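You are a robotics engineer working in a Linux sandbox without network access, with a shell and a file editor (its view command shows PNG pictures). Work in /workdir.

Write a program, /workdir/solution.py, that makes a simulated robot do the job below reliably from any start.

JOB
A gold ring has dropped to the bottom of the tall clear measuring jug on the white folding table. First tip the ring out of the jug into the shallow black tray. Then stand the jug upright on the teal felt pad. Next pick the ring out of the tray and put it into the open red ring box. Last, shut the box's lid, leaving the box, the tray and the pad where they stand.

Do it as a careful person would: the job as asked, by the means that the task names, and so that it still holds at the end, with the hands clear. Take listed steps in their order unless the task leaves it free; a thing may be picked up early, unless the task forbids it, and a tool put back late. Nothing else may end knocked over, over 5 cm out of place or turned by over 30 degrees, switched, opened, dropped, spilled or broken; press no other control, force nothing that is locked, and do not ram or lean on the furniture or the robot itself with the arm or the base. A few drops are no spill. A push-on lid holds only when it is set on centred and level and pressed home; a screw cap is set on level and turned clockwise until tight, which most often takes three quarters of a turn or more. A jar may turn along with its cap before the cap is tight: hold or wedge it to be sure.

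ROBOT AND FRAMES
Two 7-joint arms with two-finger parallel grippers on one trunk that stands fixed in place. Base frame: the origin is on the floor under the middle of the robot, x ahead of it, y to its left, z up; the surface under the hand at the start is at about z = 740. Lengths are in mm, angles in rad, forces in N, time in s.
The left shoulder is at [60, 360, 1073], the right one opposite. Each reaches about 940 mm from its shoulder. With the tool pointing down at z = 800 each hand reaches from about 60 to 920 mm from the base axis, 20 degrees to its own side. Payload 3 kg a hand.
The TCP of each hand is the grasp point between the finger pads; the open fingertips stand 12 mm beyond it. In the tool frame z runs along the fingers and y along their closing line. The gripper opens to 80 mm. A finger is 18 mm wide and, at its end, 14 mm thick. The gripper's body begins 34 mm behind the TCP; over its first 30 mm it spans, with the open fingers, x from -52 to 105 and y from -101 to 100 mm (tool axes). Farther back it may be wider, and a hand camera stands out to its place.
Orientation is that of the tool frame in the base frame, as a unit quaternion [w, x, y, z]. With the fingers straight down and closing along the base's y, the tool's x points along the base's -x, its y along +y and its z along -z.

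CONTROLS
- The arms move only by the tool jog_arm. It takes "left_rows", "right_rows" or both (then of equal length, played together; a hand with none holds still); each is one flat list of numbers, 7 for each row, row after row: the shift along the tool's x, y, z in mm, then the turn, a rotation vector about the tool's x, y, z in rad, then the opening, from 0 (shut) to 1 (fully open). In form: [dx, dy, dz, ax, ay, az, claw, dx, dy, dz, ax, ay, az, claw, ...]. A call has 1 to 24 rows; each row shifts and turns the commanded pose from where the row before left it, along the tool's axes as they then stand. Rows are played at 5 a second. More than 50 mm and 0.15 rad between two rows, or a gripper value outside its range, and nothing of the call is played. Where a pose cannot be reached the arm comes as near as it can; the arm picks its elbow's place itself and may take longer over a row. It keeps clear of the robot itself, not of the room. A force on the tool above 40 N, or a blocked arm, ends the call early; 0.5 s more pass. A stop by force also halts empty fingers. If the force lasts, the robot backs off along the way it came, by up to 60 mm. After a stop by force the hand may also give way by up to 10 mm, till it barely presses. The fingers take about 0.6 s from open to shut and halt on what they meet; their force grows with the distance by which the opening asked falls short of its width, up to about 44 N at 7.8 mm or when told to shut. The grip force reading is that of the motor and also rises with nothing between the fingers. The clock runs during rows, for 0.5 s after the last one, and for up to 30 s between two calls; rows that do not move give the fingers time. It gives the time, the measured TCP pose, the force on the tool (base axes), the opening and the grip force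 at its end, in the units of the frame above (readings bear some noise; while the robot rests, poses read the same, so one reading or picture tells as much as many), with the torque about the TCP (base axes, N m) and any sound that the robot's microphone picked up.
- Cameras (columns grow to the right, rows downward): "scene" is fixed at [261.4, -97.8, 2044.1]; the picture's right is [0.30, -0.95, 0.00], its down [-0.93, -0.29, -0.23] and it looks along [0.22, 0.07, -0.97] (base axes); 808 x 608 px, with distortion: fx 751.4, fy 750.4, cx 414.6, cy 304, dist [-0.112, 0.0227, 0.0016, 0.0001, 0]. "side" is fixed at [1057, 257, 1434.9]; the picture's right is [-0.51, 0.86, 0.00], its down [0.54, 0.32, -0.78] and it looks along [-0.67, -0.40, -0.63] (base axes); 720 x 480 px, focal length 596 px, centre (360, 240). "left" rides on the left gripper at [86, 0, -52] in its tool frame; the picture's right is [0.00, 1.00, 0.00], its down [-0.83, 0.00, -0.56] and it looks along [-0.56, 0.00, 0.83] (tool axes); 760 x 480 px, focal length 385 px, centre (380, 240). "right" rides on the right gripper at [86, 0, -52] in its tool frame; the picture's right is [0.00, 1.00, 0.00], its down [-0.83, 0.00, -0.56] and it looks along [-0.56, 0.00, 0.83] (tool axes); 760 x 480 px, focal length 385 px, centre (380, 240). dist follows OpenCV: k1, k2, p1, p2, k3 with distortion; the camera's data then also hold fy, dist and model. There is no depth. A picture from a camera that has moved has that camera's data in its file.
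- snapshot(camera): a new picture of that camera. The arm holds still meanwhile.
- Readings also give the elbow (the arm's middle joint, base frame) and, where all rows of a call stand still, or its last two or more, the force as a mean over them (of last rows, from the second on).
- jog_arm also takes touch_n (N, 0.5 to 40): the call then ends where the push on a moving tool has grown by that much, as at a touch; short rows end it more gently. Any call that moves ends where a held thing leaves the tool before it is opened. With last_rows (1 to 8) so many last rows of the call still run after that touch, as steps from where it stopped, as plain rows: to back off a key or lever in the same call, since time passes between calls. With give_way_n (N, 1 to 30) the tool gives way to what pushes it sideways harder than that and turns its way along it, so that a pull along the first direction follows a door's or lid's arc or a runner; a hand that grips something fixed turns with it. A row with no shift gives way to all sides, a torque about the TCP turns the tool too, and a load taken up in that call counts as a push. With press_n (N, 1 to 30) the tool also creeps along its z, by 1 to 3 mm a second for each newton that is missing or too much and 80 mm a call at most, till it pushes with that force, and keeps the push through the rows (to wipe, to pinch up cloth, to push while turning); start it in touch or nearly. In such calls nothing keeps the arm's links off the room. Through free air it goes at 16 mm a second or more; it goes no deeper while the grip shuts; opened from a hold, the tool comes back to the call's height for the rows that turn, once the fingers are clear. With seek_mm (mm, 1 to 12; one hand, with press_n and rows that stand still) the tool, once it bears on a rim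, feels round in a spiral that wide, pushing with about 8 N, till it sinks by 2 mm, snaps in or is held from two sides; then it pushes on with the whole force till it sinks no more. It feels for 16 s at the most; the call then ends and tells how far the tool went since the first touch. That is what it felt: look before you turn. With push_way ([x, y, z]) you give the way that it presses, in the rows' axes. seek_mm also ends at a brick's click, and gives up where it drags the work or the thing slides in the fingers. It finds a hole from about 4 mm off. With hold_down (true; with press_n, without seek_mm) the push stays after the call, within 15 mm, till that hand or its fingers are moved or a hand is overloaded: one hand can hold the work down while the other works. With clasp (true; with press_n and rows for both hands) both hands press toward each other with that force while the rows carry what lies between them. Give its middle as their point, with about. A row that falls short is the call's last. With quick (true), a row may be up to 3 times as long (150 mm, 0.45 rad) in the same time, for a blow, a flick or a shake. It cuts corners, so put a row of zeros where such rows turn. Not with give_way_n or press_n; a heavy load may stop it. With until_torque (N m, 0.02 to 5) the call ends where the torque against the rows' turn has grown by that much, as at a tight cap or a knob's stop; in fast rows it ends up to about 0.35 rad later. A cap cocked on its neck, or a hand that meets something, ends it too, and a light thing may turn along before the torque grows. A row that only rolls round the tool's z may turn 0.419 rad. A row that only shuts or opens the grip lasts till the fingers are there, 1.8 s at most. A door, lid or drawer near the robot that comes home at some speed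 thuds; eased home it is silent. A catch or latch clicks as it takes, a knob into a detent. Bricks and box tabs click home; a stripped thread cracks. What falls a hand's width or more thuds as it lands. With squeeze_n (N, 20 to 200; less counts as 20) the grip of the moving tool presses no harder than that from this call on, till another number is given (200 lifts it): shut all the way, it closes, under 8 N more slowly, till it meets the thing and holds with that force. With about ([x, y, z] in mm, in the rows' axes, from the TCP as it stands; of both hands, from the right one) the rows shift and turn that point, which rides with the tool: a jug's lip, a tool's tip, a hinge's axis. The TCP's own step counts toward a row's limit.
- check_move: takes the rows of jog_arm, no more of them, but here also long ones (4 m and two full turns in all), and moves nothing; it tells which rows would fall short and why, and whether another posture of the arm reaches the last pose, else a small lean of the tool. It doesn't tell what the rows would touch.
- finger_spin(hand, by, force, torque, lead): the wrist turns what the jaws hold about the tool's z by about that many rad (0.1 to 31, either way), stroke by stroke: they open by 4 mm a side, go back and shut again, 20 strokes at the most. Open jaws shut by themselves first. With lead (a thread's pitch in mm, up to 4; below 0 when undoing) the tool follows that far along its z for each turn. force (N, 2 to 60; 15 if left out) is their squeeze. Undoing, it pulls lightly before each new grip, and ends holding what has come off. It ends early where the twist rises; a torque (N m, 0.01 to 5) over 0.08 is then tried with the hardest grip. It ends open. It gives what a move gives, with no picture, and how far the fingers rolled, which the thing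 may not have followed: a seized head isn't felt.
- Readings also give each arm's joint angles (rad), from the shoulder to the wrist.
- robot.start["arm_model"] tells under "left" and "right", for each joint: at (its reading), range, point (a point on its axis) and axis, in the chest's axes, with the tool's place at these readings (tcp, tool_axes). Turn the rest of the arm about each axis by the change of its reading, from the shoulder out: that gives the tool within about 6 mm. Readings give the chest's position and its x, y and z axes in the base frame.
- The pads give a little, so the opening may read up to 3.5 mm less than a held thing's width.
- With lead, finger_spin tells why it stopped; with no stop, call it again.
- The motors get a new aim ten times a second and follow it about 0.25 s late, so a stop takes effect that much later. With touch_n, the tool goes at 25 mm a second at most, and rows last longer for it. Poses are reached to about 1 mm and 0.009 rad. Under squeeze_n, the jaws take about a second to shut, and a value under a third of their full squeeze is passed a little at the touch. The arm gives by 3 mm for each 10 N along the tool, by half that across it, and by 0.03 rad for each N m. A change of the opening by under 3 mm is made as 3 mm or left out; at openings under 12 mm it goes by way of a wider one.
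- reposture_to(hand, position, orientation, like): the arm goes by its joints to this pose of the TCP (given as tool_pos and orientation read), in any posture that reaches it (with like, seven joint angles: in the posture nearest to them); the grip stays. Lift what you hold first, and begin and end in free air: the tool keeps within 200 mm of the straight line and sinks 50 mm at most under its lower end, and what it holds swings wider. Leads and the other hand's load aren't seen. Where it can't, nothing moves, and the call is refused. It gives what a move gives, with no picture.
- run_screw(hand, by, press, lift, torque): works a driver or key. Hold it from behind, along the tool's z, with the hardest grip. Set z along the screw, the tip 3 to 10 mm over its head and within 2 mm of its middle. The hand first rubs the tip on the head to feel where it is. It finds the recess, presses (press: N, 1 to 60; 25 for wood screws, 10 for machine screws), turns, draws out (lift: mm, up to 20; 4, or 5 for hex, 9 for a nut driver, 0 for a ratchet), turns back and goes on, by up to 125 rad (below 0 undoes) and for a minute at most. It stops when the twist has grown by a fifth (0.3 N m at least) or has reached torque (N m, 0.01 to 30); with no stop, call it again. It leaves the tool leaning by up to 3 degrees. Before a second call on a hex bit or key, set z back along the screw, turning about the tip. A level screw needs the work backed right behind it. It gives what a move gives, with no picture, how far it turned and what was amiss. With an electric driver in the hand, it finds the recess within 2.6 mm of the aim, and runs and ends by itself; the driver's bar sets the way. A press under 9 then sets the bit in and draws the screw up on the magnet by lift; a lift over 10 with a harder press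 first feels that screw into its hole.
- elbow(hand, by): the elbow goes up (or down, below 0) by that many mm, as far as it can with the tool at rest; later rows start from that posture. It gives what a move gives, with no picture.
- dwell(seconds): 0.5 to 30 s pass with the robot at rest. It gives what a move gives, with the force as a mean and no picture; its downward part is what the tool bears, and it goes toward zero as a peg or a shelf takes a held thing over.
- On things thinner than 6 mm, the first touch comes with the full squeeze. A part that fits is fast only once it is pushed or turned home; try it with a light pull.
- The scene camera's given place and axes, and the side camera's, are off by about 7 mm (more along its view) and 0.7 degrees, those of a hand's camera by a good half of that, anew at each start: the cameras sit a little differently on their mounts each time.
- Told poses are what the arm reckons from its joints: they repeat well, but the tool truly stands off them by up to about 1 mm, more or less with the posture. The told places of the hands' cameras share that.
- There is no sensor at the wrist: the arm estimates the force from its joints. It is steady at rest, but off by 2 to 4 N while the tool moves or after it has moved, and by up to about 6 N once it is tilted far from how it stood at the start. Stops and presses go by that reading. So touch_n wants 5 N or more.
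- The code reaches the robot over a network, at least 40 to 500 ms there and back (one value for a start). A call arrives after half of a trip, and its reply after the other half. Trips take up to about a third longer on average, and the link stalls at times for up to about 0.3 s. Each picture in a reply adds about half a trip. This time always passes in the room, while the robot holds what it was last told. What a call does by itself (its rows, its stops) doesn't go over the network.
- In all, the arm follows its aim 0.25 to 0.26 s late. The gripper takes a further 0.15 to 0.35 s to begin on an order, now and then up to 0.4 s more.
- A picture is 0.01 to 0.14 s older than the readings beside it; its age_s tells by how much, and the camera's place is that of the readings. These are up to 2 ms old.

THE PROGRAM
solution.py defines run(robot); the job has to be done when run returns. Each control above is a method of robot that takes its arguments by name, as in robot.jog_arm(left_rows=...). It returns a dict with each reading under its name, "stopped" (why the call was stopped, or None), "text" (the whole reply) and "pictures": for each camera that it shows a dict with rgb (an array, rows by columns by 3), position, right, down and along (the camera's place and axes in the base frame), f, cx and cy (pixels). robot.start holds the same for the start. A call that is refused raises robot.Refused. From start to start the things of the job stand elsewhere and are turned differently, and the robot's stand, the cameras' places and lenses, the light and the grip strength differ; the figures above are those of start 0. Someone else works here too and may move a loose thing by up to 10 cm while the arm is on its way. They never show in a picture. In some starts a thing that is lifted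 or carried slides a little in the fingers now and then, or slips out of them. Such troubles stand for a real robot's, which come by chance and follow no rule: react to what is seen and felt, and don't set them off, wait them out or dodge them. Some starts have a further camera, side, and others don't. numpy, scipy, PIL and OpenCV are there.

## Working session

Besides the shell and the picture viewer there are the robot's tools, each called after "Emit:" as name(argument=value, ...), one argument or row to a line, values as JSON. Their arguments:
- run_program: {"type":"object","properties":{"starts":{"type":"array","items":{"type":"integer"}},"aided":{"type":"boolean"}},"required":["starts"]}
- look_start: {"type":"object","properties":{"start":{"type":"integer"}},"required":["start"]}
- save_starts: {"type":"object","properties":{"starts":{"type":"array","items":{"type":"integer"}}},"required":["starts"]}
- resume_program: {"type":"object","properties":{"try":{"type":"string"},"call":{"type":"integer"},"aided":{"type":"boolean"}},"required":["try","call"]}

Start 0 reads:
clock: 0.0
left_tool_pos: [614.9, 180.7, 1134.2]
left_orientation: [0.0, 0.0, 1.0, 0.0]
left_wrist_force: [0.0, 0.0, 0.0]
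left_torque: [0.0, 0.0, 0.0]
left_grip_width: 79.9
left_finger_force: 0.1
left_joint angles: [0.22, 0.07, 0.094, 1.817, -0.007, 1.253, 0.318]
left_elbow: [160.1, 329.8, 1382.1]
right_tool_pos: [570.9, -282.6, 1041.6]
right_orientation: [0.001, -0.001, 1.0, 0.0]
right_wrist_force: [0.0, 0.0, 0.0]
right_torque: [0.0, 0.0, 0.0]
right_grip_width: 79.9
right_finger_force: 0.0
right_joint angles: [0.096, -0.061, 0.054, 2.222, 0.003, 0.979, 0.147]
right_elbow: [122.2, -349.8, 1393.0]
chest position: [-0.1, 0.0, 1073.1]
chest axes: [[1.0, -0.0002, 0.0], [0.0002, 1.0, 0.0], [0.0, 0.0, 1.0]]
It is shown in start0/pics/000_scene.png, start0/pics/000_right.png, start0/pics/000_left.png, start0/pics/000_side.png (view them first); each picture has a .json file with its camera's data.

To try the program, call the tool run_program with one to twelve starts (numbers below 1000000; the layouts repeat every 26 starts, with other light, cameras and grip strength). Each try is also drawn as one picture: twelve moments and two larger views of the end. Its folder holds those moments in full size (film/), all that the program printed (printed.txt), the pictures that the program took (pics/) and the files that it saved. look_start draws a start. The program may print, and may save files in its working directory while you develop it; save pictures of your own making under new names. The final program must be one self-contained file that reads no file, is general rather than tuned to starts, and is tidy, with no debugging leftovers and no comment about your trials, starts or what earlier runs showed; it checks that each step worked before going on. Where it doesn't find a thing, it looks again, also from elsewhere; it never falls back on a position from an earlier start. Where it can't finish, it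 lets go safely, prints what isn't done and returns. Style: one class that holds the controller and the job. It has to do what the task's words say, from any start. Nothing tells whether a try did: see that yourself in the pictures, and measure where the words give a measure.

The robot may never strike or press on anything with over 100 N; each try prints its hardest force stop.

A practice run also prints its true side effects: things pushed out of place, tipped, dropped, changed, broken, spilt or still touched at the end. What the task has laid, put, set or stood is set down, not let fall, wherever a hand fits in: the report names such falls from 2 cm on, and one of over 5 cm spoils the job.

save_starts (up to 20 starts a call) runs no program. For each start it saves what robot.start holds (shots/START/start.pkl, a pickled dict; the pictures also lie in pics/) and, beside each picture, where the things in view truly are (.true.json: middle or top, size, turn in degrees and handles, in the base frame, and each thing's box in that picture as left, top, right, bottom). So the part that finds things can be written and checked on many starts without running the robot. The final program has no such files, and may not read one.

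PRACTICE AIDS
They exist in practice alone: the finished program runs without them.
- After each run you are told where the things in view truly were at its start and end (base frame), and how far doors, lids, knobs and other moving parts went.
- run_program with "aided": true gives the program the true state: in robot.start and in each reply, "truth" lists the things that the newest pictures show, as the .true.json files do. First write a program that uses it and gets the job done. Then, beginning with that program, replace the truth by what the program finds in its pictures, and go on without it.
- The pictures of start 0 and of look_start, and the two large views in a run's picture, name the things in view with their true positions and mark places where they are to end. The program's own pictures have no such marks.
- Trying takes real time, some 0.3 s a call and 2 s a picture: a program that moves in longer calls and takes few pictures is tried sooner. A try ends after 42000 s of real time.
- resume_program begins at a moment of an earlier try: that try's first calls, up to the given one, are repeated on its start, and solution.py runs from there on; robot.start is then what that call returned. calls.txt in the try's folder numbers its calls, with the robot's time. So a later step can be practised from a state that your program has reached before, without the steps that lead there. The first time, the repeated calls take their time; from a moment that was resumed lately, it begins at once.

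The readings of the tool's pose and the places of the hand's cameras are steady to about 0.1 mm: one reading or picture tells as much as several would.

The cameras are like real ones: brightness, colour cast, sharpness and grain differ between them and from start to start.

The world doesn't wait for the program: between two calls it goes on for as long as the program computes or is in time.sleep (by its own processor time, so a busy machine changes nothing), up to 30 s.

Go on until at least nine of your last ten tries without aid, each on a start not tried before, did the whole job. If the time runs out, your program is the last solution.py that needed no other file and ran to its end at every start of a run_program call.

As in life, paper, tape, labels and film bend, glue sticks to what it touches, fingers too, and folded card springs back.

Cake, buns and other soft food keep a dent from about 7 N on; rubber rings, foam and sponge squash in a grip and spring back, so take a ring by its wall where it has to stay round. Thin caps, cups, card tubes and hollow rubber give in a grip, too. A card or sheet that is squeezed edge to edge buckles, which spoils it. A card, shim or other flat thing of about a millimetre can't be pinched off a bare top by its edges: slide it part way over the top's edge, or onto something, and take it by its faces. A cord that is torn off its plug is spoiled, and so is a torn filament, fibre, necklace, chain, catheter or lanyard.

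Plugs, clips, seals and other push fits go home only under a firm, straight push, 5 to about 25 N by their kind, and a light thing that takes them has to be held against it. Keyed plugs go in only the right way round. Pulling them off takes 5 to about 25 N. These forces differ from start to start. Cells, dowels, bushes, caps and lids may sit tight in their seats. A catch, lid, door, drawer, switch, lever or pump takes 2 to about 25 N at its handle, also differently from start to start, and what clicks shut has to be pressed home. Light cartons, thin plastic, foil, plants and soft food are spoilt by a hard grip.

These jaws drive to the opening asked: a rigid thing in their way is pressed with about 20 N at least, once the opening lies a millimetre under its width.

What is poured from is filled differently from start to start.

```bash
cd /workdir; ls -laR . | head -50; cat start0/pics/*.json; nproc; free -g; python3 -c "import numpy, scipy, cv2, PIL; print(numpy.__version__, scipy.__version__, cv2.__version__, PIL.__version__)"
```

```text
.:
total 16
drwxr-xr-x  4 agent agent 4096 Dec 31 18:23 .
drwxr-xr-x 22 root  root  4096 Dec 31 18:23 ..
drwxr-xr-x  2 agent agent 4096 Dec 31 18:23 pics
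drwxr-xr-x  3 agent agent 4096 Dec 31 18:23 start0

./pics:
total 8
drwxr-xr-x 2 agent agent 4096 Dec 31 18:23 .
drwxr-xr-x 4 agent agent 4096 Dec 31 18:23 ..

./start0:
total 12
drwxr-xr-x 3 agent agent 4096 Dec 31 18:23 .
drwxr-xr-x 4 agent agent 4096 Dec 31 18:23 ..
drwxr-xr-x 2 agent agent 4096 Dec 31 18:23 pics

./start0/pics:
total 2016
drwxr-xr-x 2 agent agent   4096 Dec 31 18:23 .
drwxr-xr-x 3 agent agent   4096 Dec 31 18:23 ..
-rw-r--r-- 1 agent agent    193 Jan  1  1970 000_left.json
-rw-r--r-- 1 agent agent 544810 Jan  1  1970 000_left.png
-rw-r--r-- 1 agent agent    195 Jan  1  1970 000_right.json
-rw-r--r-- 1 agent agent 398091 Jan  1  1970 000_right.png
-rw-r--r-- 1 agent agent    272 Jan  1  1970 000_scene.json
-rw-r--r-- 1 agent agent 589945 Jan  1  1970 000_scene.png
-rw-r--r-- 1 agent agent    197 Jan  1  1970 000_side.json
-rw-r--r-- 1 agent agent 493842 Jan  1  1970 000_side.png
{"position": [528.9, 182.0, 1186.2], "right": [0.0018, 1.0, -0.0004], "down": [0.827, -0.0012, 0.5622], "along": [0.5622, -0.0014, -0.827], "f": 385.3, "cx": 380.0, "cy": 240.0, "age_s": 0.026}{"position": [483.6, -282.5, 1093.2], "right": [-0.0001, 1.0, -0.0004], "down": [0.8257, 0.0002, 0.5641], "along": [0.5641, -0.0003, -0.8257], "f": 385.3, "cx": 380.0, "cy": 240.0, "age_s": 0.05}{"position": [261.4, -97.8, 2044.1], "right": [0.2974, -0.9547, 0.0], "down": [-0.9285, -0.2892, -0.233], "along": [0.2224, 0.0693, -0.9725], "f": 751.4, "cx": 414.6, "cy": 304.0, "fy": 750.4, "dist": [-0.112, 0.0227, 0.0016, 0.0001, 0], "model": "radial", "age_s": 0.062}{"position": [1057.0, 257.0, 1434.9], "right": [-0.5148, 0.8573, 0.0], "down": [0.5369, 0.3224, -0.7796], "along": [-0.6684, -0.4013, -0.6262], "f": 595.7, "cx": 360.0, "cy": 240.0, "age_s": 0.114}2
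               total        used        free      shared  buff/cache   available
Mem:               3           0           3           0           0           3
Swap:              0           0           0
2.3.5 1.16.1 4.12.0 12.3.0
```

View /workdir/start0/pics/000_scene.png

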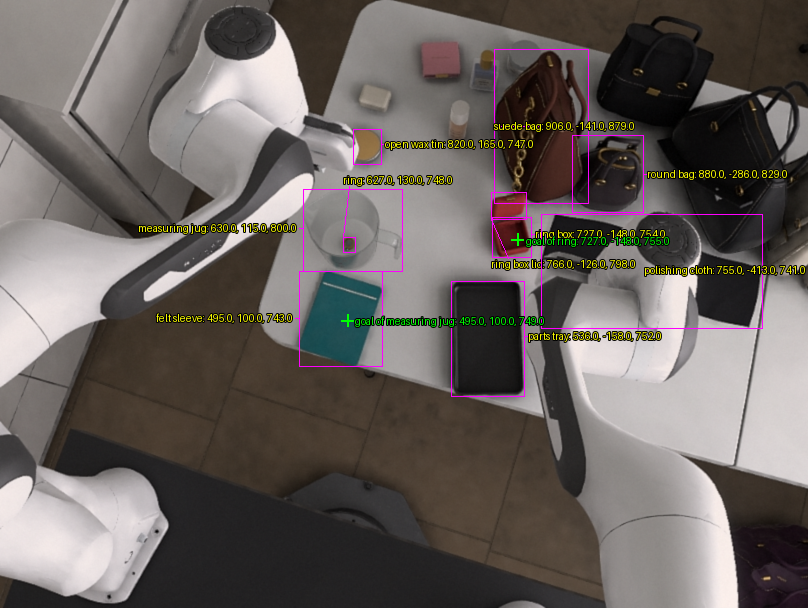

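View /workdir/start0/pics/000_right.png

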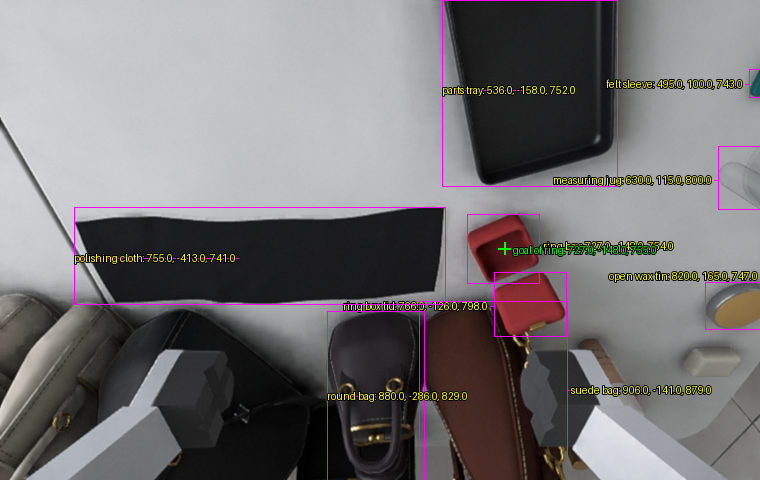

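View /workdir/start0/pics/000_left.png

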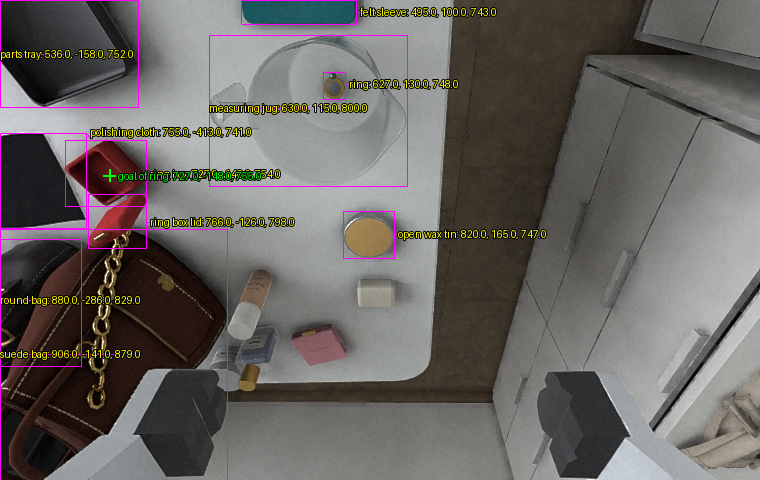

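View /workdir/start0/pics/000_side.png

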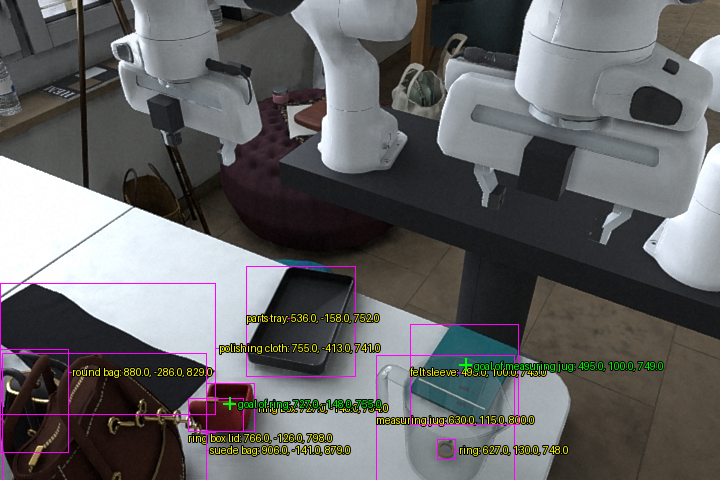

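Emit:
save_starts(
  starts=[0,1,2,3,4,5,6,7,8,9,10,11,12,13,14,15,16,17,18,19],
)

```text
shots/0: start.pkl, pics/000_scene.true.json, pics/000_right.true.json, pics/000_left.true.json, pics/000_side.true.json
shots/1: start.pkl, pics/000_scene.true.json, pics/000_right.true.json, pics/000_left.true.json, pics/000_side.true.json
shots/2: start.pkl, pics/000_scene.true.json, pics/000_right.true.json, pics/000_left.true.json, pics/000_side.true.json
shots/3: start.pkl, pics/000_scene.true.json, pics/000_right.true.json, pics/000_left.true.json, pics/000_side.true.json
shots/4: start.pkl, pics/000_scene.true.json, pics/000_right.true.json, pics/000_left.true.json, pics/000_side.true.json
shots/5: start.pkl, pics/000_scene.true.json, pics/000_right.true.json, pics/000_left.true.json, pics/000_side.true.json
shots/6: start.pkl, pics/000_scene.true.json, pics/000_right.true.json, pics/000_left.true.json, pics/000_side.true.json
shots/7: start.pkl, pics/000_scene.true.json, pics/000_right.true.json, pics/000_left.true.json, pics/000_side.true.json
shots/8: start.pkl, pics/000_scene.true.json, pics/000_right.true.json, pics/000_left.true.json, pics/000_side.true.json
shots/9: start.pkl, pics/000_scene.true.json, pics/000_right.true.json, pics/000_left.true.json, pics/000_side.true.json
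shots/10: start.pkl, pics/000_scene.true.json, pics/000_right.true.json, pics/000_left.true.json, pics/000_side.true.json
shots/11: start.pkl, pics/000_scene.true.json, pics/000_right.true.json, pics/000_left.true.json, pics/000_side.true.json
shots/12: start.pkl, pics/000_scene.true.json, pics/000_right.true.json, pics/000_left.true.json, pics/000_side.true.json
shots/13: start.pkl, pics/000_scene.true.json, pics/000_right.true.json, pics/000_left.true.json, pics/000_side.true.json
shots/14: start.pkl, pics/000_scene.true.json, pics/000_right.true.json, pics/000_left.true.json, pics/000_side.true.json
shots/15: start.pkl, pics/000_scene.true.json, pics/000_right.true.json, pics/000_left.true.json, pics/000_side.true.json
shots/16: start.pkl, pics/000_scene.true.json, pics/000_right.true.json, pics/000_left.true.json, pics/000_side.true.json
shots/17: start.pkl, pics/000_scene.true.json, pics/000_right.true.json, pics/000_left.true.json, pics/000_side.true.json
shots/18: start.pkl, pics/000_scene.true.json, pics/000_right.true.json, pics/000_left.true.json, pics/000_side.true.json
shots/19: start.pkl, pics/000_scene.true.json, pics/000_right.true.json, pics/000_left.true.json, pics/000_side.true.json
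```

```bash
cd /workdir; ls shots/0 shots/0/pics; cat shots/0/pics/000_scene.true.json; echo; python3 -c "
import pickle
d=pickle.load(open('shots/0/start.pkl','rb'))
for k,v in d.items():
    if k=='pictures':
        for c,p in v.items(): print(c,{a:(b if a!='rgb' else b.shape) for a,b in p.items()})
    else: print(k,':',v)
"
```

```text
shots/0:
pics
start.pkl

shots/0/pics:
000_left.json
000_left.png
000_left.true.json
000_right.json
000_right.png
000_right.true.json
000_scene.json
000_scene.png
000_scene.true.json
000_side.json
000_side.png
000_side.true.json
{"time_s": 0.0, "things": [{"name": "measuring jug", "centre": [630.0, 115.0, 800.0], "size": [173.0, 120.0, 120.0], "yaw": -90.0, "tilt": 0, "foot_top_z": [740.0, 860.0], "handles": [[630.0, 35.0, 806.0]], "box": [303, 189, 402, 271]}, {"name": "parts tray", "centre": [536.0, -158.0, 752.0], "size": [200.0, 120.0, 25.0], "yaw": -162.0, "tilt": 0, "foot_top_z": [740.0, 765.0], "box": [451, 281, 524, 396]}, {"name": "felt sleeve", "centre": [495.0, 100.0, 743.0], "size": [110.0, 150.0, 6.0], "yaw": -90.0, "tilt": 0, "foot_top_z": [740.0, 746.0], "box": [299, 271, 382, 366]}, {"name": "ring", "centre": [627.0, 130.0, 748.0], "size": [24.0, 26.0, 8.0], "yaw": -90.0, "tilt": 0, "foot_top_z": [744.0, 751.0], "box": [343, 237, 355, 252]}, {"name": "ring box", "centre": [727.0, -148.0, 754.0], "size": [60.0, 60.0, 28.0], "yaw": -61.0, "tilt": 0, "foot_top_z": [740.0, 768.0], "box": [492, 217, 531, 257]}, {"name": "ring box lid", "centre": [766.0, -126.0, 798.0], "handles": [[768.0, -125.0, 831.0]], "moves": "turns", "axis": [-0.49, 0.87, 0.0], "pivot": [754.0, -133.0, 768.0], "now": 100.0, "shut_open": [0.0, 100.0], "box": [491, 192, 526, 219]}, {"name": "polishing cloth", "centre": [755.0, -413.0, 741.0], "corners":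 [[818.0, -611.0, 741.0], [801.0, -214.0, 741.0], [683.0, -213.0, 741.0], [700.0, -610.0, 742.0]], "top_z": 744.0, "own_corners": [[683.0, -213.0, 741.0], [700.0, -610.0, 742.0], [818.0, -611.0, 741.0], [801.0, -214.0, 741.0]], "lies_open": 1.0, "box": [541, 214, 762, 328]}, {"name": "round bag", "centre": [880.0, -286.0, 829.0], "size": [121.0, 105.0, 179.0], "yaw": -80.0, "tilt": 0, "foot_top_z": [740.0, 919.0], "box": [572, 135, 643, 212]}, {"name": "suede bag", "centre": [906.0, -141.0, 879.0], "size": [211.0, 137.0, 278.0], "yaw": -150.0, "tilt": 0, "foot_top_z": [740.0, 1018.0], "box": [494, 49, 588, 203]}, {"name": "open wax tin", "centre": [820.0, 165.0, 747.0], "size": [68.0, 68.0, 14.0], "yaw": -90.0, "tilt": 0, "foot_top_z": [740.0, 754.0], "box": [353, 129, 381, 164]}]}
stopped : None
text : clock: 0.0
left_tool_pos: [614.9, 180.7, 1134.2]
left_orientation: [0.0, 0.0, 1.0, 0.0]
left_wrist_force: [0.0, 0.0, 0.0]
left_torque: [0.0, 0.0, 0.0]
left_grip_width: 79.9
left_finger_force: 0.1
left_joint angles: [0.22, 0.07, 0.094, 1.817, -0.007, 1.253, 0.318]
left_elbow: [160.1, 329.8, 1382.1]
right_tool_pos: [570.9, -282.6, 1041.6]
right_orientation: [0.001, -0.001, 1.0, 0.0]
right_wrist_force: [0.0, 0.0, 0.0]
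right_torque: [0.0, 0.0, 0.0]
right_grip_width: 79.9
right_finger_force: 0.0
right_joint angles: [0.096, -0.061, 0.054, 2.222, 0.003, 0.979, 0.147]
right_elbow: [122.2, -349.8, 1393.0]
chest position: [-0.1, 0.0, 1073.1]
chest axes: [[1.0, -0.0002, 0.0], [0.0002, 1.0, 0.0], [0.0, 0.0, 1.0]]
clock : 0.0
left_tool_pos : [614.9, 180.7, 1134.2]
left_orientation : [0.0, 0.0, 1.0, 0.0]
left_wrist_force : [0.0, 0.0, 0.0]
left_torque : [0.0, 0.0, 0.0]
left_grip_width : 79.9
left_finger_force : 0.1
left_joint angles : [0.22, 0.07, 0.094, 1.817, -0.007, 1.253, 0.318]
left_elbow : [160.1, 329.8, 1382.1]
right_tool_pos : [570.9, -282.6, 1041.6]
right_orientation : [0.001, -0.001, 1.0, 0.0]
right_wrist_force : [0.0, 0.0, 0.0]
right_torque : [0.0, 0.0, 0.0]
right_grip_width : 79.9
right_finger_force : 0.0
right_joint angles : [0.096, -0.061, 0.054, 2.222, 0.003, 0.979, 0.147]
right_elbow : [122.2, -349.8, 1393.0]
chest position : [-0.1, 0.0, 1073.1]
chest axes : [[1.0, -0.0002, 0.0], [0.0002, 1.0, 0.0], [0.0, 0.0, 1.0]]
scene {'position': array([ 261.4,  -97.8, 2044.1]), 'right': array([ 0.2974, -0.9547,  0.    ]), 'down': array([-0.9285, -0.2892, -0.233 ]), 'along': array([ 0.2224,  0.0693, -0.9725]), 'f': 751.4, 'cx': 414.6, 'cy': 304.0, 'fy': 750.4, 'dist': array([-1.12e-01,  2.27e-02,  1.60e-03,  1.00e-04,  0.00e+00]), 'model': 'radial', 'age_s': 0.062, 'rgb': (608, 808, 3)}
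right {'position': array([ 483.6, -282.5, 1093.2]), 'right': array([-1.e-04,  1.e+00, -4.e-04]), 'down': array([8.257e-01, 2.000e-04, 5.641e-01]), 'along': array([ 5.641e-01, -3.000e-04, -8.257e-01]), 'f': 385.3, 'cx': 380.0, 'cy': 240.0, 'age_s': 0.05, 'rgb': (480, 760, 3)}
left {'position': array([ 528.9,  182. , 1186.2]), 'right': array([ 1.8e-03,  1.0e+00, -4.0e-04]), 'down': array([ 0.827 , -0.0012,  0.5622]), 'along': array([ 0.5622, -0.0014, -0.827 ]), 'f': 385.3, 'cx': 380.0, 'cy': 240.0, 'age_s': 0.026, 'rgb': (480, 760, 3)}
side {'position': array([1057. ,  257. , 1434.9]), 'right': array([-0.5148,  0.8573,  0.    ]), 'down': array([ 0.5369,  0.3224, -0.7796]), 'along': array([-0.6684, -0.4013, -0.6262]), 'f': 595.7, 'cx': 360.0, 'cy': 240.0, 'age_s': 0.114, 'rgb': (480, 720, 3)}
arm_model : {'left': {'at': [0.22009, 0.07016, 0.09495, 1.81759, -0.00698, 1.25384, 0.31695], 'range': [[-2.86234, 2.86234], [-1.72788, 1.72788], [-2.86234, 2.86234], [0.10472, 3.03687], [-2.86234, 2.86234], [-0.57596, 3.12414], [-3.64774, 2.07694]], 'point': [[60.0, 360.0, 0.0], [60.0, 360.0, 0.0], [81.6, 355.2, 315.2], [159.9, 329.6, 309.5], [531.2, 208.4, 268.3], [531.2, 208.4, 268.3], [614.8, 180.9, 161.3]], 'axis': [[0.0, 0.0, -1.0], [0.2184, 0.9759, 0.0], [-0.0684, 0.0153, -0.9975], [0.3097, 0.9508, -0.0067], [-0.9029, 0.2963, 0.3114], [0.3118, 0.9501, 0.0], [-0.0002, 0.0, 1.0]], 'slides': [False, False, False, False, False, False, False], 'tcp': [614.8, 180.9, 61.3], 'tool_axes': [[-1.0, 0.0001, -0.0002], [0.0001, 1.0, 0.0], [0.0002, 0.0, -1.0]]}, 'right': {'at': [0.09564, -0.06091, 0.05428, 2.22146, 0.00314, 0.97861, 0.14661], 'range': [[-2.86234, 2.86234], [-1.72788, 1.72788], [-2.86234, 2.86234], [0.10472, 3.03687], [-2.86234, 2.86234], [-0.57596, 3.12414], [-3.64774, 2.07694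]], 'point': [[60.0, -360.0, 0.0], [60.0, -360.0, 0.0], [40.8, -361.8, 315.4], [122.3, -349.5, 320.4], [483.3, -295.5, 175.4], [483.3, -295.5, 175.4], [570.6, -282.5, 68.6]], 'axis': [[0.0, 0.0, 1.0], [-0.0956, 0.9954, 0.0], [-0.0606, -0.0058, 0.9981], [-0.1493, 0.9888, -0.0033], [0.822, 0.1223, -0.5562], [-0.1476, 0.989, -0.0007], [0.0025, -0.0003, -1.0]], 'slides': [False, False, False, False, False, False, False], 'tcp': [570.8, -282.6, -31.4], 'tool_axes': [[-1.0, -0.0016, -0.0025], [-0.0016, 1.0, -0.0003], [0.0025, -0.0003, -1.0]]}}
```

Emit:
save_starts(
  starts=[20,21,22,23,24,25,26,27,28,29,30,31,32,33,34,35,36,37,38,39],
)

```text
shots/20: start.pkl, pics/000_scene.true.json, pics/000_right.true.json, pics/000_left.true.json, pics/000_side.true.json
shots/21: start.pkl, pics/000_scene.true.json, pics/000_right.true.json, pics/000_left.true.json, pics/000_side.true.json
shots/22: start.pkl, pics/000_scene.true.json, pics/000_right.true.json, pics/000_left.true.json, pics/000_side.true.json
shots/23: start.pkl, pics/000_scene.true.json, pics/000_right.true.json, pics/000_left.true.json, pics/000_side.true.json
shots/24: start.pkl, pics/000_scene.true.json, pics/000_right.true.json, pics/000_left.true.json, pics/000_side.true.json
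shots/25: start.pkl, pics/000_scene.true.json, pics/000_right.true.json, pics/000_left.true.json, pics/000_side.true.json
shots/26: start.pkl, pics/000_scene.true.json, pics/000_right.true.json, pics/000_left.true.json, pics/000_side.true.json
shots/27: start.pkl, pics/000_scene.true.json, pics/000_right.true.json, pics/000_left.true.json, pics/000_side.true.json
shots/28: start.pkl, pics/000_scene.true.json, pics/000_right.true.json, pics/000_left.true.json, pics/000_side.true.json
shots/29: start.pkl, pics/000_scene.true.json, pics/000_right.true.json, pics/000_left.true.json, pics/000_side.true.json
shots/30: start.pkl, pics/000_scene.true.json, pics/000_right.true.json, pics/000_left.true.json, pics/000_side.true.json
shots/31: start.pkl, pics/000_scene.true.json, pics/000_right.true.json, pics/000_left.true.json, pics/000_side.true.json
shots/32: start.pkl, pics/000_scene.true.json, pics/000_right.true.json, pics/000_left.true.json, pics/000_side.true.json
shots/33: start.pkl, pics/000_scene.true.json, pics/000_right.true.json, pics/000_left.true.json, pics/000_side.true.json
shots/34: start.pkl, pics/000_scene.true.json, pics/000_right.true.json, pics/000_left.true.json, pics/000_side.true.json
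shots/35: start.pkl, pics/000_scene.true.json, pics/000_right.true.json, pics/000_left.true.json, pics/000_side.true.json
shots/36: start.pkl, pics/000_scene.true.json, pics/000_right.true.json, pics/000_left.true.json, pics/000_side.true.json
shots/37: start.pkl, pics/000_scene.true.json, pics/000_right.true.json, pics/000_left.true.json, pics/000_side.true.json
shots/38: start.pkl, pics/000_scene.true.json, pics/000_right.true.json, pics/000_left.true.json, pics/000_side.true.json
shots/39: start.pkl, pics/000_scene.true.json, pics/000_right.true.json, pics/000_left.true.json, pics/000_side.true.json
```

```bash
cd /workdir; cat > tabl.py <<'E'
import json,pickle,glob,sys
import numpy as np
for s in range(40):
    T={}
    for f in glob.glob(f'shots/{s}/pics/*.true.json'):
        for t in json.load(open(f))['things']: T[t['name']]=t
    d=pickle.load(open(f'shots/{s}/start.pkl','rb'))
    def g(n):
        t=T.get(n)
        if not t: return 'NONE'
        return f"{[int(x) for x in t['centre']]} {[int(x) for x in t['size']]} y{t['yaw']:.0f}"
    print(s,'jug',g('measuring jug'),'h',T['measuring jug']['handles'],'|tray',g('parts tray'),'|pad',g('felt sleeve'))
    l=T['ring box lid']
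    print('   ring',g('ring'),'|box',g('ring box'),'lid',l['now'],l['pivot'],l['handles'], sorted(set(T)-{'measuring jug','parts tray','felt sleeve','ring','ring box','ring box lid'}))
E
python3 tabl.py
```

```text
0 jug [630, 115, 800] [173, 120, 120] y-90 h [[630.0, 35.0, 806.0]] |tray [536, -158, 752] [200, 120, 25] y-162 |pad [495, 100, 743] [110, 150, 6] y-90
   ring [627, 130, 748] [24, 26, 8] y-90 |box [727, -148, 754] [60, 60, 28] y-61 lid 100.0 [754.0, -133.0, 768.0] [[768.0, -125.0, 831.0]] ['open wax tin', 'polishing cloth', 'round bag', 'suede bag']
1 jug [680, 115, 800] [173, 120, 120] y-90 h [[680.0, 35.0, 806.0]] |tray [583, -333, 752] [200, 120, 25] y-43 |pad [545, 100, 743] [110, 150, 6] y-90
   ring [677, 130, 748] [24, 26, 8] y-90 |box [762, -54, 754] [60, 60, 28] y156 lid 100.0 [749.0, -82.0, 768.0] [[743.0, -97.0, 831.0]] []
2 jug [630, 115, 800] [173, 120, 120] y-90 h [[630.0, 35.0, 806.0]] |tray [500, -227, 752] [200, 120, 25] y98 |pad [495, 100, 743] [110, 150, 6] y-90
   ring [627, 130, 748] [24, 26, 8] y-90 |box [711, -111, 754] [60, 60, 28] y15 lid 100.0 [703.0, -81.0, 768.0] [[699.0, -66.0, 831.0]] ['open wax tin', 'polishing cloth', 'round bag', 'suede bag']
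3 jug [580, 165, 800] [173, 120, 120] y-90 h [[580.0, 85.0, 806.0]] |tray [544, -183, 752] [200, 120, 25] y83 |pad [445, 150, 743] [110, 150, 6] y-90
   ring [577, 180, 748] [24, 26, 8] y-90 |box [624, 16, 754] [60, 60, 28] y-73 lid 100.0 [654.0, 25.0, 768.0] [[669.0, 30.0, 831.0]] ['foundation bottle', 'foundation bottle cap', 'open wax tin', 'polishing cloth', 'round bag', 'suede bag', 'wax sponge']
4 jug [630, 65, 800] [173, 120, 120] y-90 h [[630.0, -15.0, 806.0]] |tray [561, -260, 752] [200, 120, 25] y109 |pad [484, 107, 743] [110, 150, 6] y165
   ring [627, 80, 748] [24, 26, 8] y-90 |box [787, -35, 754] [60, 60, 28] y-90 lid 100.0 [818.0, -35.0, 768.0] [[834.0, -35.0, 831.0]] []
5 jug [580, 65, 800] [173, 120, 120] y-90 h [[580.0, -15.0, 806.0]] |tray [466, -252, 752] [200, 120, 25] y72 |pad [445, 50, 743] [110, 150, 6] y-90
   ring [577, 80, 748] [24, 26, 8] y-90 |box [664, -216, 754] [60, 60, 28] y-73 lid 100.0 [694.0, -207.0, 768.0] [[709.0, -203.0, 831.0]] ['foundation bottle', 'foundation bottle cap', 'open wax tin', 'wax sponge']
6 jug [630, 165, 800] [173, 120, 120] y-90 h [[630.0, 85.0, 806.0]] |tray [624, -36, 752] [200, 120, 25] y172 |pad [495, 150, 743] [110, 150, 6] y-90
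   ring [627, 180, 748] [24, 26, 8] y-90 |box [811, 109, 754] [60, 60, 28] y-169 lid 100.0 [817.0, 78.0, 768.0] [[820.0, 63.0, 831.0]] ['polishing cloth', 'round bag', 'suede bag']
7 jug [630, 115, 800] [173, 120, 120] y-90 h [[630.0, 35.0, 806.0]] |tray [566, -161, 752] [200, 120, 25] y86 |pad [480, 78, 743] [110, 150, 6] y170
   ring [627, 130, 748] [24, 26, 8] y-90 |box [714, -64, 754] [60, 60, 28] y-134 lid 100.0 [736.0, -86.0, 768.0] [[747.0, -97.0, 831.0]] ['open wax tin', 'polishing cloth']
8 jug [630, 115, 800] [173, 120, 120] y-90 h [[630.0, 35.0, 806.0]] |tray [546, -197, 752] [200, 120, 25] y168 |pad [495, 100, 743] [110, 150, 6] y-90
   ring [627, 130, 748] [24, 26, 8] y-90 |box [823, 42, 754] [60, 60, 28] y-118 lid 100.0 [850.0, 27.0, 768.0] [[864.0, 20.0, 831.0]] ['open wax tin', 'polishing cloth', 'round bag', 'suede bag']
9 jug [630, 65, 800] [173, 120, 120] y-90 h [[630.0, -15.0, 806.0]] |tray [511, -247, 752] [200, 120, 25] y-118 |pad [495, 50, 743] [110, 150, 6] y-90
   ring [627, 80, 748] [24, 26, 8] y-90 |box [692, -114, 754] [60, 60, 28] y67 lid 100.0 [663.0, -102.0, 768.0] [[649.0, -96.0, 831.0]] ['polishing cloth', 'round bag', 'suede bag']
10 jug [630, 115, 800] [173, 120, 120] y-90 h [[630.0, 35.0, 806.0]] |tray [529, -109, 752] [200, 120, 25] y175 |pad [495, 100, 743] [110, 150, 6] y-90
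   ring [627, 130, 748] [24, 26, 8] y-90 |box [760, 30, 754] [60, 60, 28] y96 lid 100.0 [729.0, 26.0, 768.0] [[714.0, 25.0, 831.0]] ['foundation bottle cap', 'open wax tin', 'polishing cloth', 'round bag', 'suede bag', 'wax sponge']
11 jug [680, 115, 800] [173, 120, 120] y-90 h [[680.0, 35.0, 806.0]] |tray [590, -212, 752] [200, 120, 25] y129 |pad [545, 57, 743] [110, 150, 6] y-4
   ring [677, 130, 748] [24, 26, 8] y-90 |box [773, -160, 754] [60, 60, 28] y75 lid 100.0 [743.0, -152.0, 768.0] [[728.0, -148.0, 831.0]] ['foundation bottle cap', 'open wax tin']
12 jug [580, 115, 800] [173, 120, 120] y-90 h [[580.0, 35.0, 806.0]] |tray [454, -215, 752] [200, 120, 25] y81 |pad [432, 136, 743] [110, 150, 6] y-16
   ring [577, 130, 748] [24, 26, 8] y-90 |box [699, 21, 754] [60, 60, 28] y-166 lid 100.0 [706.0, -9.0, 768.0] [[710.0, -24.0, 831.0]] ['open wax tin']
13 jug [630, 65, 800] [173, 120, 120] y-90 h [[630.0, -15.0, 806.0]] |tray [551, -292, 752] [200, 120, 25] y81 |pad [495, 50, 743] [110, 150, 6] y-90
   ring [627, 80, 748] [24, 26, 8] y-90 |box [802, 23, 754] [60, 60, 28] y-69 lid 100.0 [831.0, 34.0, 768.0] [[845.0, 39.0, 831.0]] ['foundation bottle', 'foundation bottle cap', 'polishing cloth', 'round bag', 'suede bag']
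14 jug [630, 115, 800] [173, 120, 120] y-90 h [[630.0, 35.0, 806.0]] |tray [559, -199, 752] [200, 120, 25] y145 |pad [495, 100, 743] [110, 150, 6] y-90
   ring [627, 130, 748] [24, 26, 8] y-90 |box [815, 30, 754] [60, 60, 28] y6 lid 100.0 [812.0, 61.0, 768.0] [[810.0, 76.0, 831.0]] ['open wax tin']
15 jug [630, 165, 800] [173, 120, 120] y-90 h [[630.0, 85.0, 806.0]] |tray [510, -150, 752] [200, 120, 25] y-114 |pad [495, 150, 743] [110, 150, 6] y-90
   ring [627, 180, 748] [24, 26, 8] y-90 |box [790, 104, 754] [60, 60, 28] y166 lid 100.0 [782.0, 74.0, 768.0] [[779.0, 59.0, 831.0]] ['open wax tin']
16 jug [430, 115, 800] [173, 120, 120] y-90 h [[430.0, 35.0, 806.0]] |tray [314, -87, 752] [200, 120, 25] y160 |pad [286, 127, 743] [110, 150, 6] y12
   ring [427, 130, 748] [24, 26, 8] y-90 |box [703, 79, 754] [60, 60, 28] y88 lid 100.0 [672.0, 80.0, 768.0] [[656.0, 80.0, 831.0]] ['foundation bottle', 'foundation bottle cap', 'open wax tin', 'perfume bottle', 'perfume bottle cap', 'round bag', 'suede bag', 'wax sponge']
17 jug [630, 65, 800] [173, 120, 120] y-90 h [[630.0, -15.0, 806.0]] |tray [556, -303, 752] [200, 120, 25] y-89 |pad [495, 50, 743] [110, 150, 6] y-90
   ring [627, 80, 748] [24, 26, 8] y-90 |box [716, -160, 754] [60, 60, 28] y3 lid 100.0 [714.0, -129.0, 768.0] [[713.0, -114.0, 831.0]] []
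18 jug [630, 165, 800] [173, 120, 120] y-90 h [[630.0, 85.0, 806.0]] |tray [531, -112, 752] [200, 120, 25] y22 |pad [495, 150, 743] [110, 150, 6] y-90
   ring [627, 180, 748] [24, 26, 8] y-90 |box [699, -43, 754] [60, 60, 28] y-94 lid 100.0 [730.0, -45.0, 768.0] [[745.0, -46.0, 831.0]] ['round bag', 'suede bag']
19 jug [580, 165, 800] [173, 120, 120] y-90 h [[580.0, 85.0, 806.0]] |tray [531, -278, 752] [200, 120, 25] y84 |pad [445, 150, 743] [110, 150, 6] y-90
   ring [577, 180, 748] [24, 26, 8] y-90 |box [510, -35, 754] [60, 60, 28] y146 lid 100.0 [493.0, -61.0, 768.0] [[484.0, -74.0, 831.0]] ['foundation bottle cap', 'open wax tin', 'polishing cloth', 'round bag', 'suede bag']
20 jug [680, 115, 800] [173, 120, 120] y-90 h [[680.0, 35.0, 806.0]] |tray [580, -311, 752] [200, 120, 25] y88 |pad [545, 100, 743] [110, 150, 6] y-90
   ring [677, 130, 748] [24, 26, 8] y-90 |box [814, 55, 754] [60, 60, 28] y135 lid 100.0 [792.0, 33.0, 768.0] [[781.0, 22.0, 831.0]] ['polishing cloth']
21 jug [630, 165, 800] [173, 120, 120] y-90 h [[630.0, 85.0, 806.0]] |tray [544, -55, 752] [200, 120, 25] y138 |pad [495, 150, 743] [110, 150, 6] y-90
   ring [627, 180, 748] [24, 26, 8] y-90 |box [803, 108, 754] [60, 60, 28] y-21 lid 100.0 [814.0, 137.0, 768.0] [[819.0, 151.0, 831.0]] ['foundation bottle cap', 'round bag', 'suede bag']
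22 jug [580, 165, 800] [173, 120, 120] y-90 h [[580.0, 85.0, 806.0]] |tray [506, -93, 752] [200, 120, 25] y125 |pad [445, 150, 743] [110, 150, 6] y-90
   ring [577, 180, 748] [24, 26, 8] y-90 |box [673, 10, 754] [60, 60, 28] y-142 lid 100.0 [692.0, -15.0, 768.0] [[702.0, -27.0, 831.0]] ['foundation bottle', 'foundation bottle cap', 'open wax tin', 'polishing cloth', 'round bag', 'suede bag']
23 jug [680, 115, 800] [173, 120, 120] y-90 h [[680.0, 35.0, 806.0]] |tray [599, -164, 752] [200, 120, 25] y53 |pad [545, 100, 743] [110, 150, 6] y-90
   ring [677, 130, 748] [24, 26, 8] y-90 |box [819, 74, 754] [60, 60, 28] y-51 lid 100.0 [843.0, 93.0, 768.0] [[855.0, 103.0, 831.0]] ['polishing cloth', 'round bag', 'suede bag']
24 jug [630, 115, 800] [173, 120, 120] y-90 h [[630.0, 35.0, 806.0]] |tray [544, -111, 752] [200, 120, 25] y-60 |pad [495, 100, 743] [110, 150, 6] y-90
   ring [627, 130, 748] [24, 26, 8] y-90 |box [712, -95, 754] [60, 60, 28] y178 lid 100.0 [711.0, -126.0, 768.0] [[710.0, -142.0, 831.0]] ['open wax tin', 'suede bag']
25 jug [630, 165, 800] [173, 120, 120] y-90 h [[630.0, 85.0, 806.0]] |tray [533, -59, 752] [200, 120, 25] y122 |pad [498, 176, 743] [110, 150, 6] y-180
   ring [627, 180, 748] [24, 26, 8] y-90 |box [701, -122, 754] [60, 60, 28] y-73 lid 100.0 [731.0, -113.0, 768.0] [[746.0, -109.0, 831.0]] []
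26 jug [630, 115, 800] [173, 120, 120] y-90 h [[630.0, 35.0, 806.0]] |tray [536, -158, 752] [200, 120, 25] y-162 |pad [495, 100, 743] [110, 150, 6] y-90
   ring [627, 130, 748] [24, 26, 8] y-90 |box [727, -148, 754] [60, 60, 28] y-61 lid 100.0 [754.0, -133.0, 768.0] [[768.0, -125.0, 831.0]] ['foundation bottle cap', 'open wax tin', 'polishing cloth', 'round bag']
27 jug [680, 115, 800] [173, 120, 120] y-90 h [[680.0, 35.0, 806.0]] |tray [583, -333, 752] [200, 120, 25] y-43 |pad [545, 100, 743] [110, 150, 6] y-90
   ring [677, 130, 748] [24, 26, 8] y-90 |box [762, -54, 754] [60, 60, 28] y156 lid 100.0 [749.0, -82.0, 768.0] [[743.0, -97.0, 831.0]] []
28 jug [630, 115, 800] [173, 120, 120] y-90 h [[630.0, 35.0, 806.0]] |tray [500, -227, 752] [200, 120, 25] y98 |pad [495, 100, 743] [110, 150, 6] y-90
   ring [627, 130, 748] [24, 26, 8] y-90 |box [711, -111, 754] [60, 60, 28] y15 lid 100.0 [703.0, -81.0, 768.0] [[699.0, -66.0, 831.0]] ['open wax tin']
29 jug [580, 165, 800] [173, 120, 120] y-90 h [[580.0, 85.0, 806.0]] |tray [544, -183, 752] [200, 120, 25] y83 |pad [445, 150, 743] [110, 150, 6] y-90
   ring [577, 180, 748] [24, 26, 8] y-90 |box [624, 16, 754] [60, 60, 28] y-73 lid 100.0 [654.0, 25.0, 768.0] [[669.0, 29.0, 831.0]] ['foundation bottle cap', 'open wax tin', 'polishing cloth', 'round bag', 'suede bag']
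30 jug [630, 65, 800] [173, 120, 120] y-90 h [[630.0, -15.0, 806.0]] |tray [561, -260, 752] [200, 120, 25] y109 |pad [484, 107, 743] [110, 150, 6] y165
   ring [627, 80, 748] [24, 26, 8] y-90 |box [787, -35, 754] [60, 60, 28] y-90 lid 100.0 [818.0, -35.0, 768.0] [[834.0, -35.0, 831.0]] []
31 jug [580, 65, 800] [173, 120, 120] y-90 h [[580.0, -15.0, 806.0]] |tray [466, -252, 752] [200, 120, 25] y72 |pad [445, 50, 743] [110, 150, 6] y-90
   ring [577, 80, 748] [24, 26, 8] y-90 |box [664, -216, 754] [60, 60, 28] y-73 lid 100.0 [694.0, -207.0, 768.0] [[709.0, -203.0, 831.0]] ['foundation bottle', 'foundation bottle cap', 'open wax tin', 'polishing cloth', 'wax sponge']
32 jug [630, 165, 800] [173, 120, 120] y-90 h [[630.0, 85.0, 806.0]] |tray [624, -36, 752] [200, 120, 25] y172 |pad [495, 150, 743] [110, 150, 6] y-90
   ring [627, 180, 748] [24, 26, 8] y-90 |box [811, 109, 754] [60, 60, 28] y-169 lid 100.0 [817.0, 79.0, 768.0] [[820.0, 63.0, 831.0]] ['round bag', 'suede bag']
33 jug [630, 115, 800] [173, 120, 120] y-90 h [[630.0, 35.0, 806.0]] |tray [566, -161, 752] [200, 120, 25] y86 |pad [480, 78, 743] [110, 150, 6] y170
   ring [627, 130, 748] [24, 26, 8] y-90 |box [714, -64, 754] [60, 60, 28] y-134 lid 100.0 [736.0, -86.0, 768.0] [[747.0, -97.0, 831.0]] ['foundation bottle cap', 'open wax tin', 'polishing cloth', 'round bag', 'suede bag']
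34 jug [630, 115, 800] [173, 120, 120] y-90 h [[630.0, 35.0, 806.0]] |tray [546, -197, 752] [200, 120, 25] y168 |pad [495, 100, 743] [110, 150, 6] y-90
   ring [627, 130, 748] [24, 26, 8] y-90 |box [823, 42, 754] [60, 60, 28] y-118 lid 100.0 [850.0, 27.0, 768.0] [[864.0, 20.0, 831.0]] ['foundation bottle cap', 'open wax tin', 'round bag', 'suede bag']
35 jug [630, 65, 800] [173, 120, 120] y-90 h [[630.0, -15.0, 806.0]] |tray [511, -247, 752] [200, 120, 25] y-118 |pad [495, 50, 743] [110, 150, 6] y-90
   ring [627, 80, 748] [24, 26, 8] y-90 |box [692, -114, 754] [60, 60, 28] y67 lid 100.0 [663.0, -102.0, 768.0] [[649.0, -96.0, 831.0]] []
36 jug [630, 115, 800] [173, 120, 120] y-90 h [[630.0, 35.0, 806.0]] |tray [529, -109, 752] [200, 120, 25] y175 |pad [495, 100, 743] [110, 150, 6] y-90
   ring [627, 130, 748] [24, 26, 8] y-90 |box [760, 30, 754] [60, 60, 28] y96 lid 100.0 [729.0, 26.0, 768.0] [[714.0, 25.0, 831.0]] ['foundation bottle cap', 'open wax tin']
37 jug [680, 115, 800] [173, 120, 120] y-90 h [[680.0, 35.0, 806.0]] |tray [590, -212, 752] [200, 120, 25] y129 |pad [545, 57, 743] [110, 150, 6] y-4
   ring [677, 130, 748] [24, 26, 8] y-90 |box [773, -160, 754] [60, 60, 28] y75 lid 100.0 [743.0, -152.0, 768.0] [[728.0, -148.0, 831.0]] ['open wax tin']
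38 jug [580, 115, 800] [173, 120, 120] y-90 h [[580.0, 35.0, 806.0]] |tray [454, -215, 752] [200, 120, 25] y80 |pad [432, 136, 743] [110, 150, 6] y-16
   ring [577, 130, 748] [24, 26, 8] y-90 |box [699, 21, 754] [60, 60, 28] y-166 lid 100.0 [706.0, -9.0, 768.0] [[710.0, -24.0, 831.0]] ['polishing cloth', 'round bag', 'suede bag']
39 jug [630, 65, 800] [173, 120, 120] y-90 h [[630.0, -15.0, 806.0]] |tray [551, -292, 752] [200, 120, 25] y81 |pad [495, 50, 743] [110, 150, 6] y-90
   ring [627, 80, 748] [24, 26, 8] y-90 |box [802, 23, 754] [60, 60, 28] y-69 lid 100.0 [831.0, 34.0, 768.0] [[845.0, 39.0, 831.0]] ['polishing cloth', 'round bag', 'suede bag']
```

```bash
cd /workdir; mkdir -p v; cat > mont.py <<'E'
import cv2,numpy as np,sys
def mont(files,out,cols,sc=1.0):
    ims=[]
    for f in files:
        im=cv2.imread(f) if isinstance(f,str) else f
        im=cv2.resize(im,None,fx=sc,fy=sc,interpolation=cv2.INTER_AREA if sc<1 else cv2.INTER_CUBIC)
        if isinstance(f,str): cv2.putText(im,f[-34:],(3,14),0,0.45,(0,255,255),1)
        ims.append(im)
    h=max(i.shape[0] for i in ims);w=max(i.shape[1] for i in ims)
    R=(len(ims)+cols-1)//cols
    M=np.zeros((R*h,cols*w,3),np.uint8)
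    for k,i in enumerate(ims): M[k//cols*h:k//cols*h+i.shape[0],k%cols*w:k%cols*w+i.shape[1]]=i
    cv2.imwrite(out,M)
if __name__=='__main__':
    mont(sys.argv[4:],sys.argv[1],int(sys.argv[2]),float(sys.argv[3]))
E
python3 mont.py v/a.png 3 0.75 $(for s in 1 2 3 4 5 6 7 8 9; do echo shots/$s/pics/000_scene.png; done)
python3 mont.py v/b.png 3 0.75 $(for s in 10 11 12 13 14 15 16 17 18; do echo shots/$s/pics/000_scene.png; done)
python3 mont.py v/c.png 3 0.75 $(for s in 19 20 21 22 23 24 25 26 27; do echo shots/$s/pics/000_scene.png; done)
```

```text
(no output)
```

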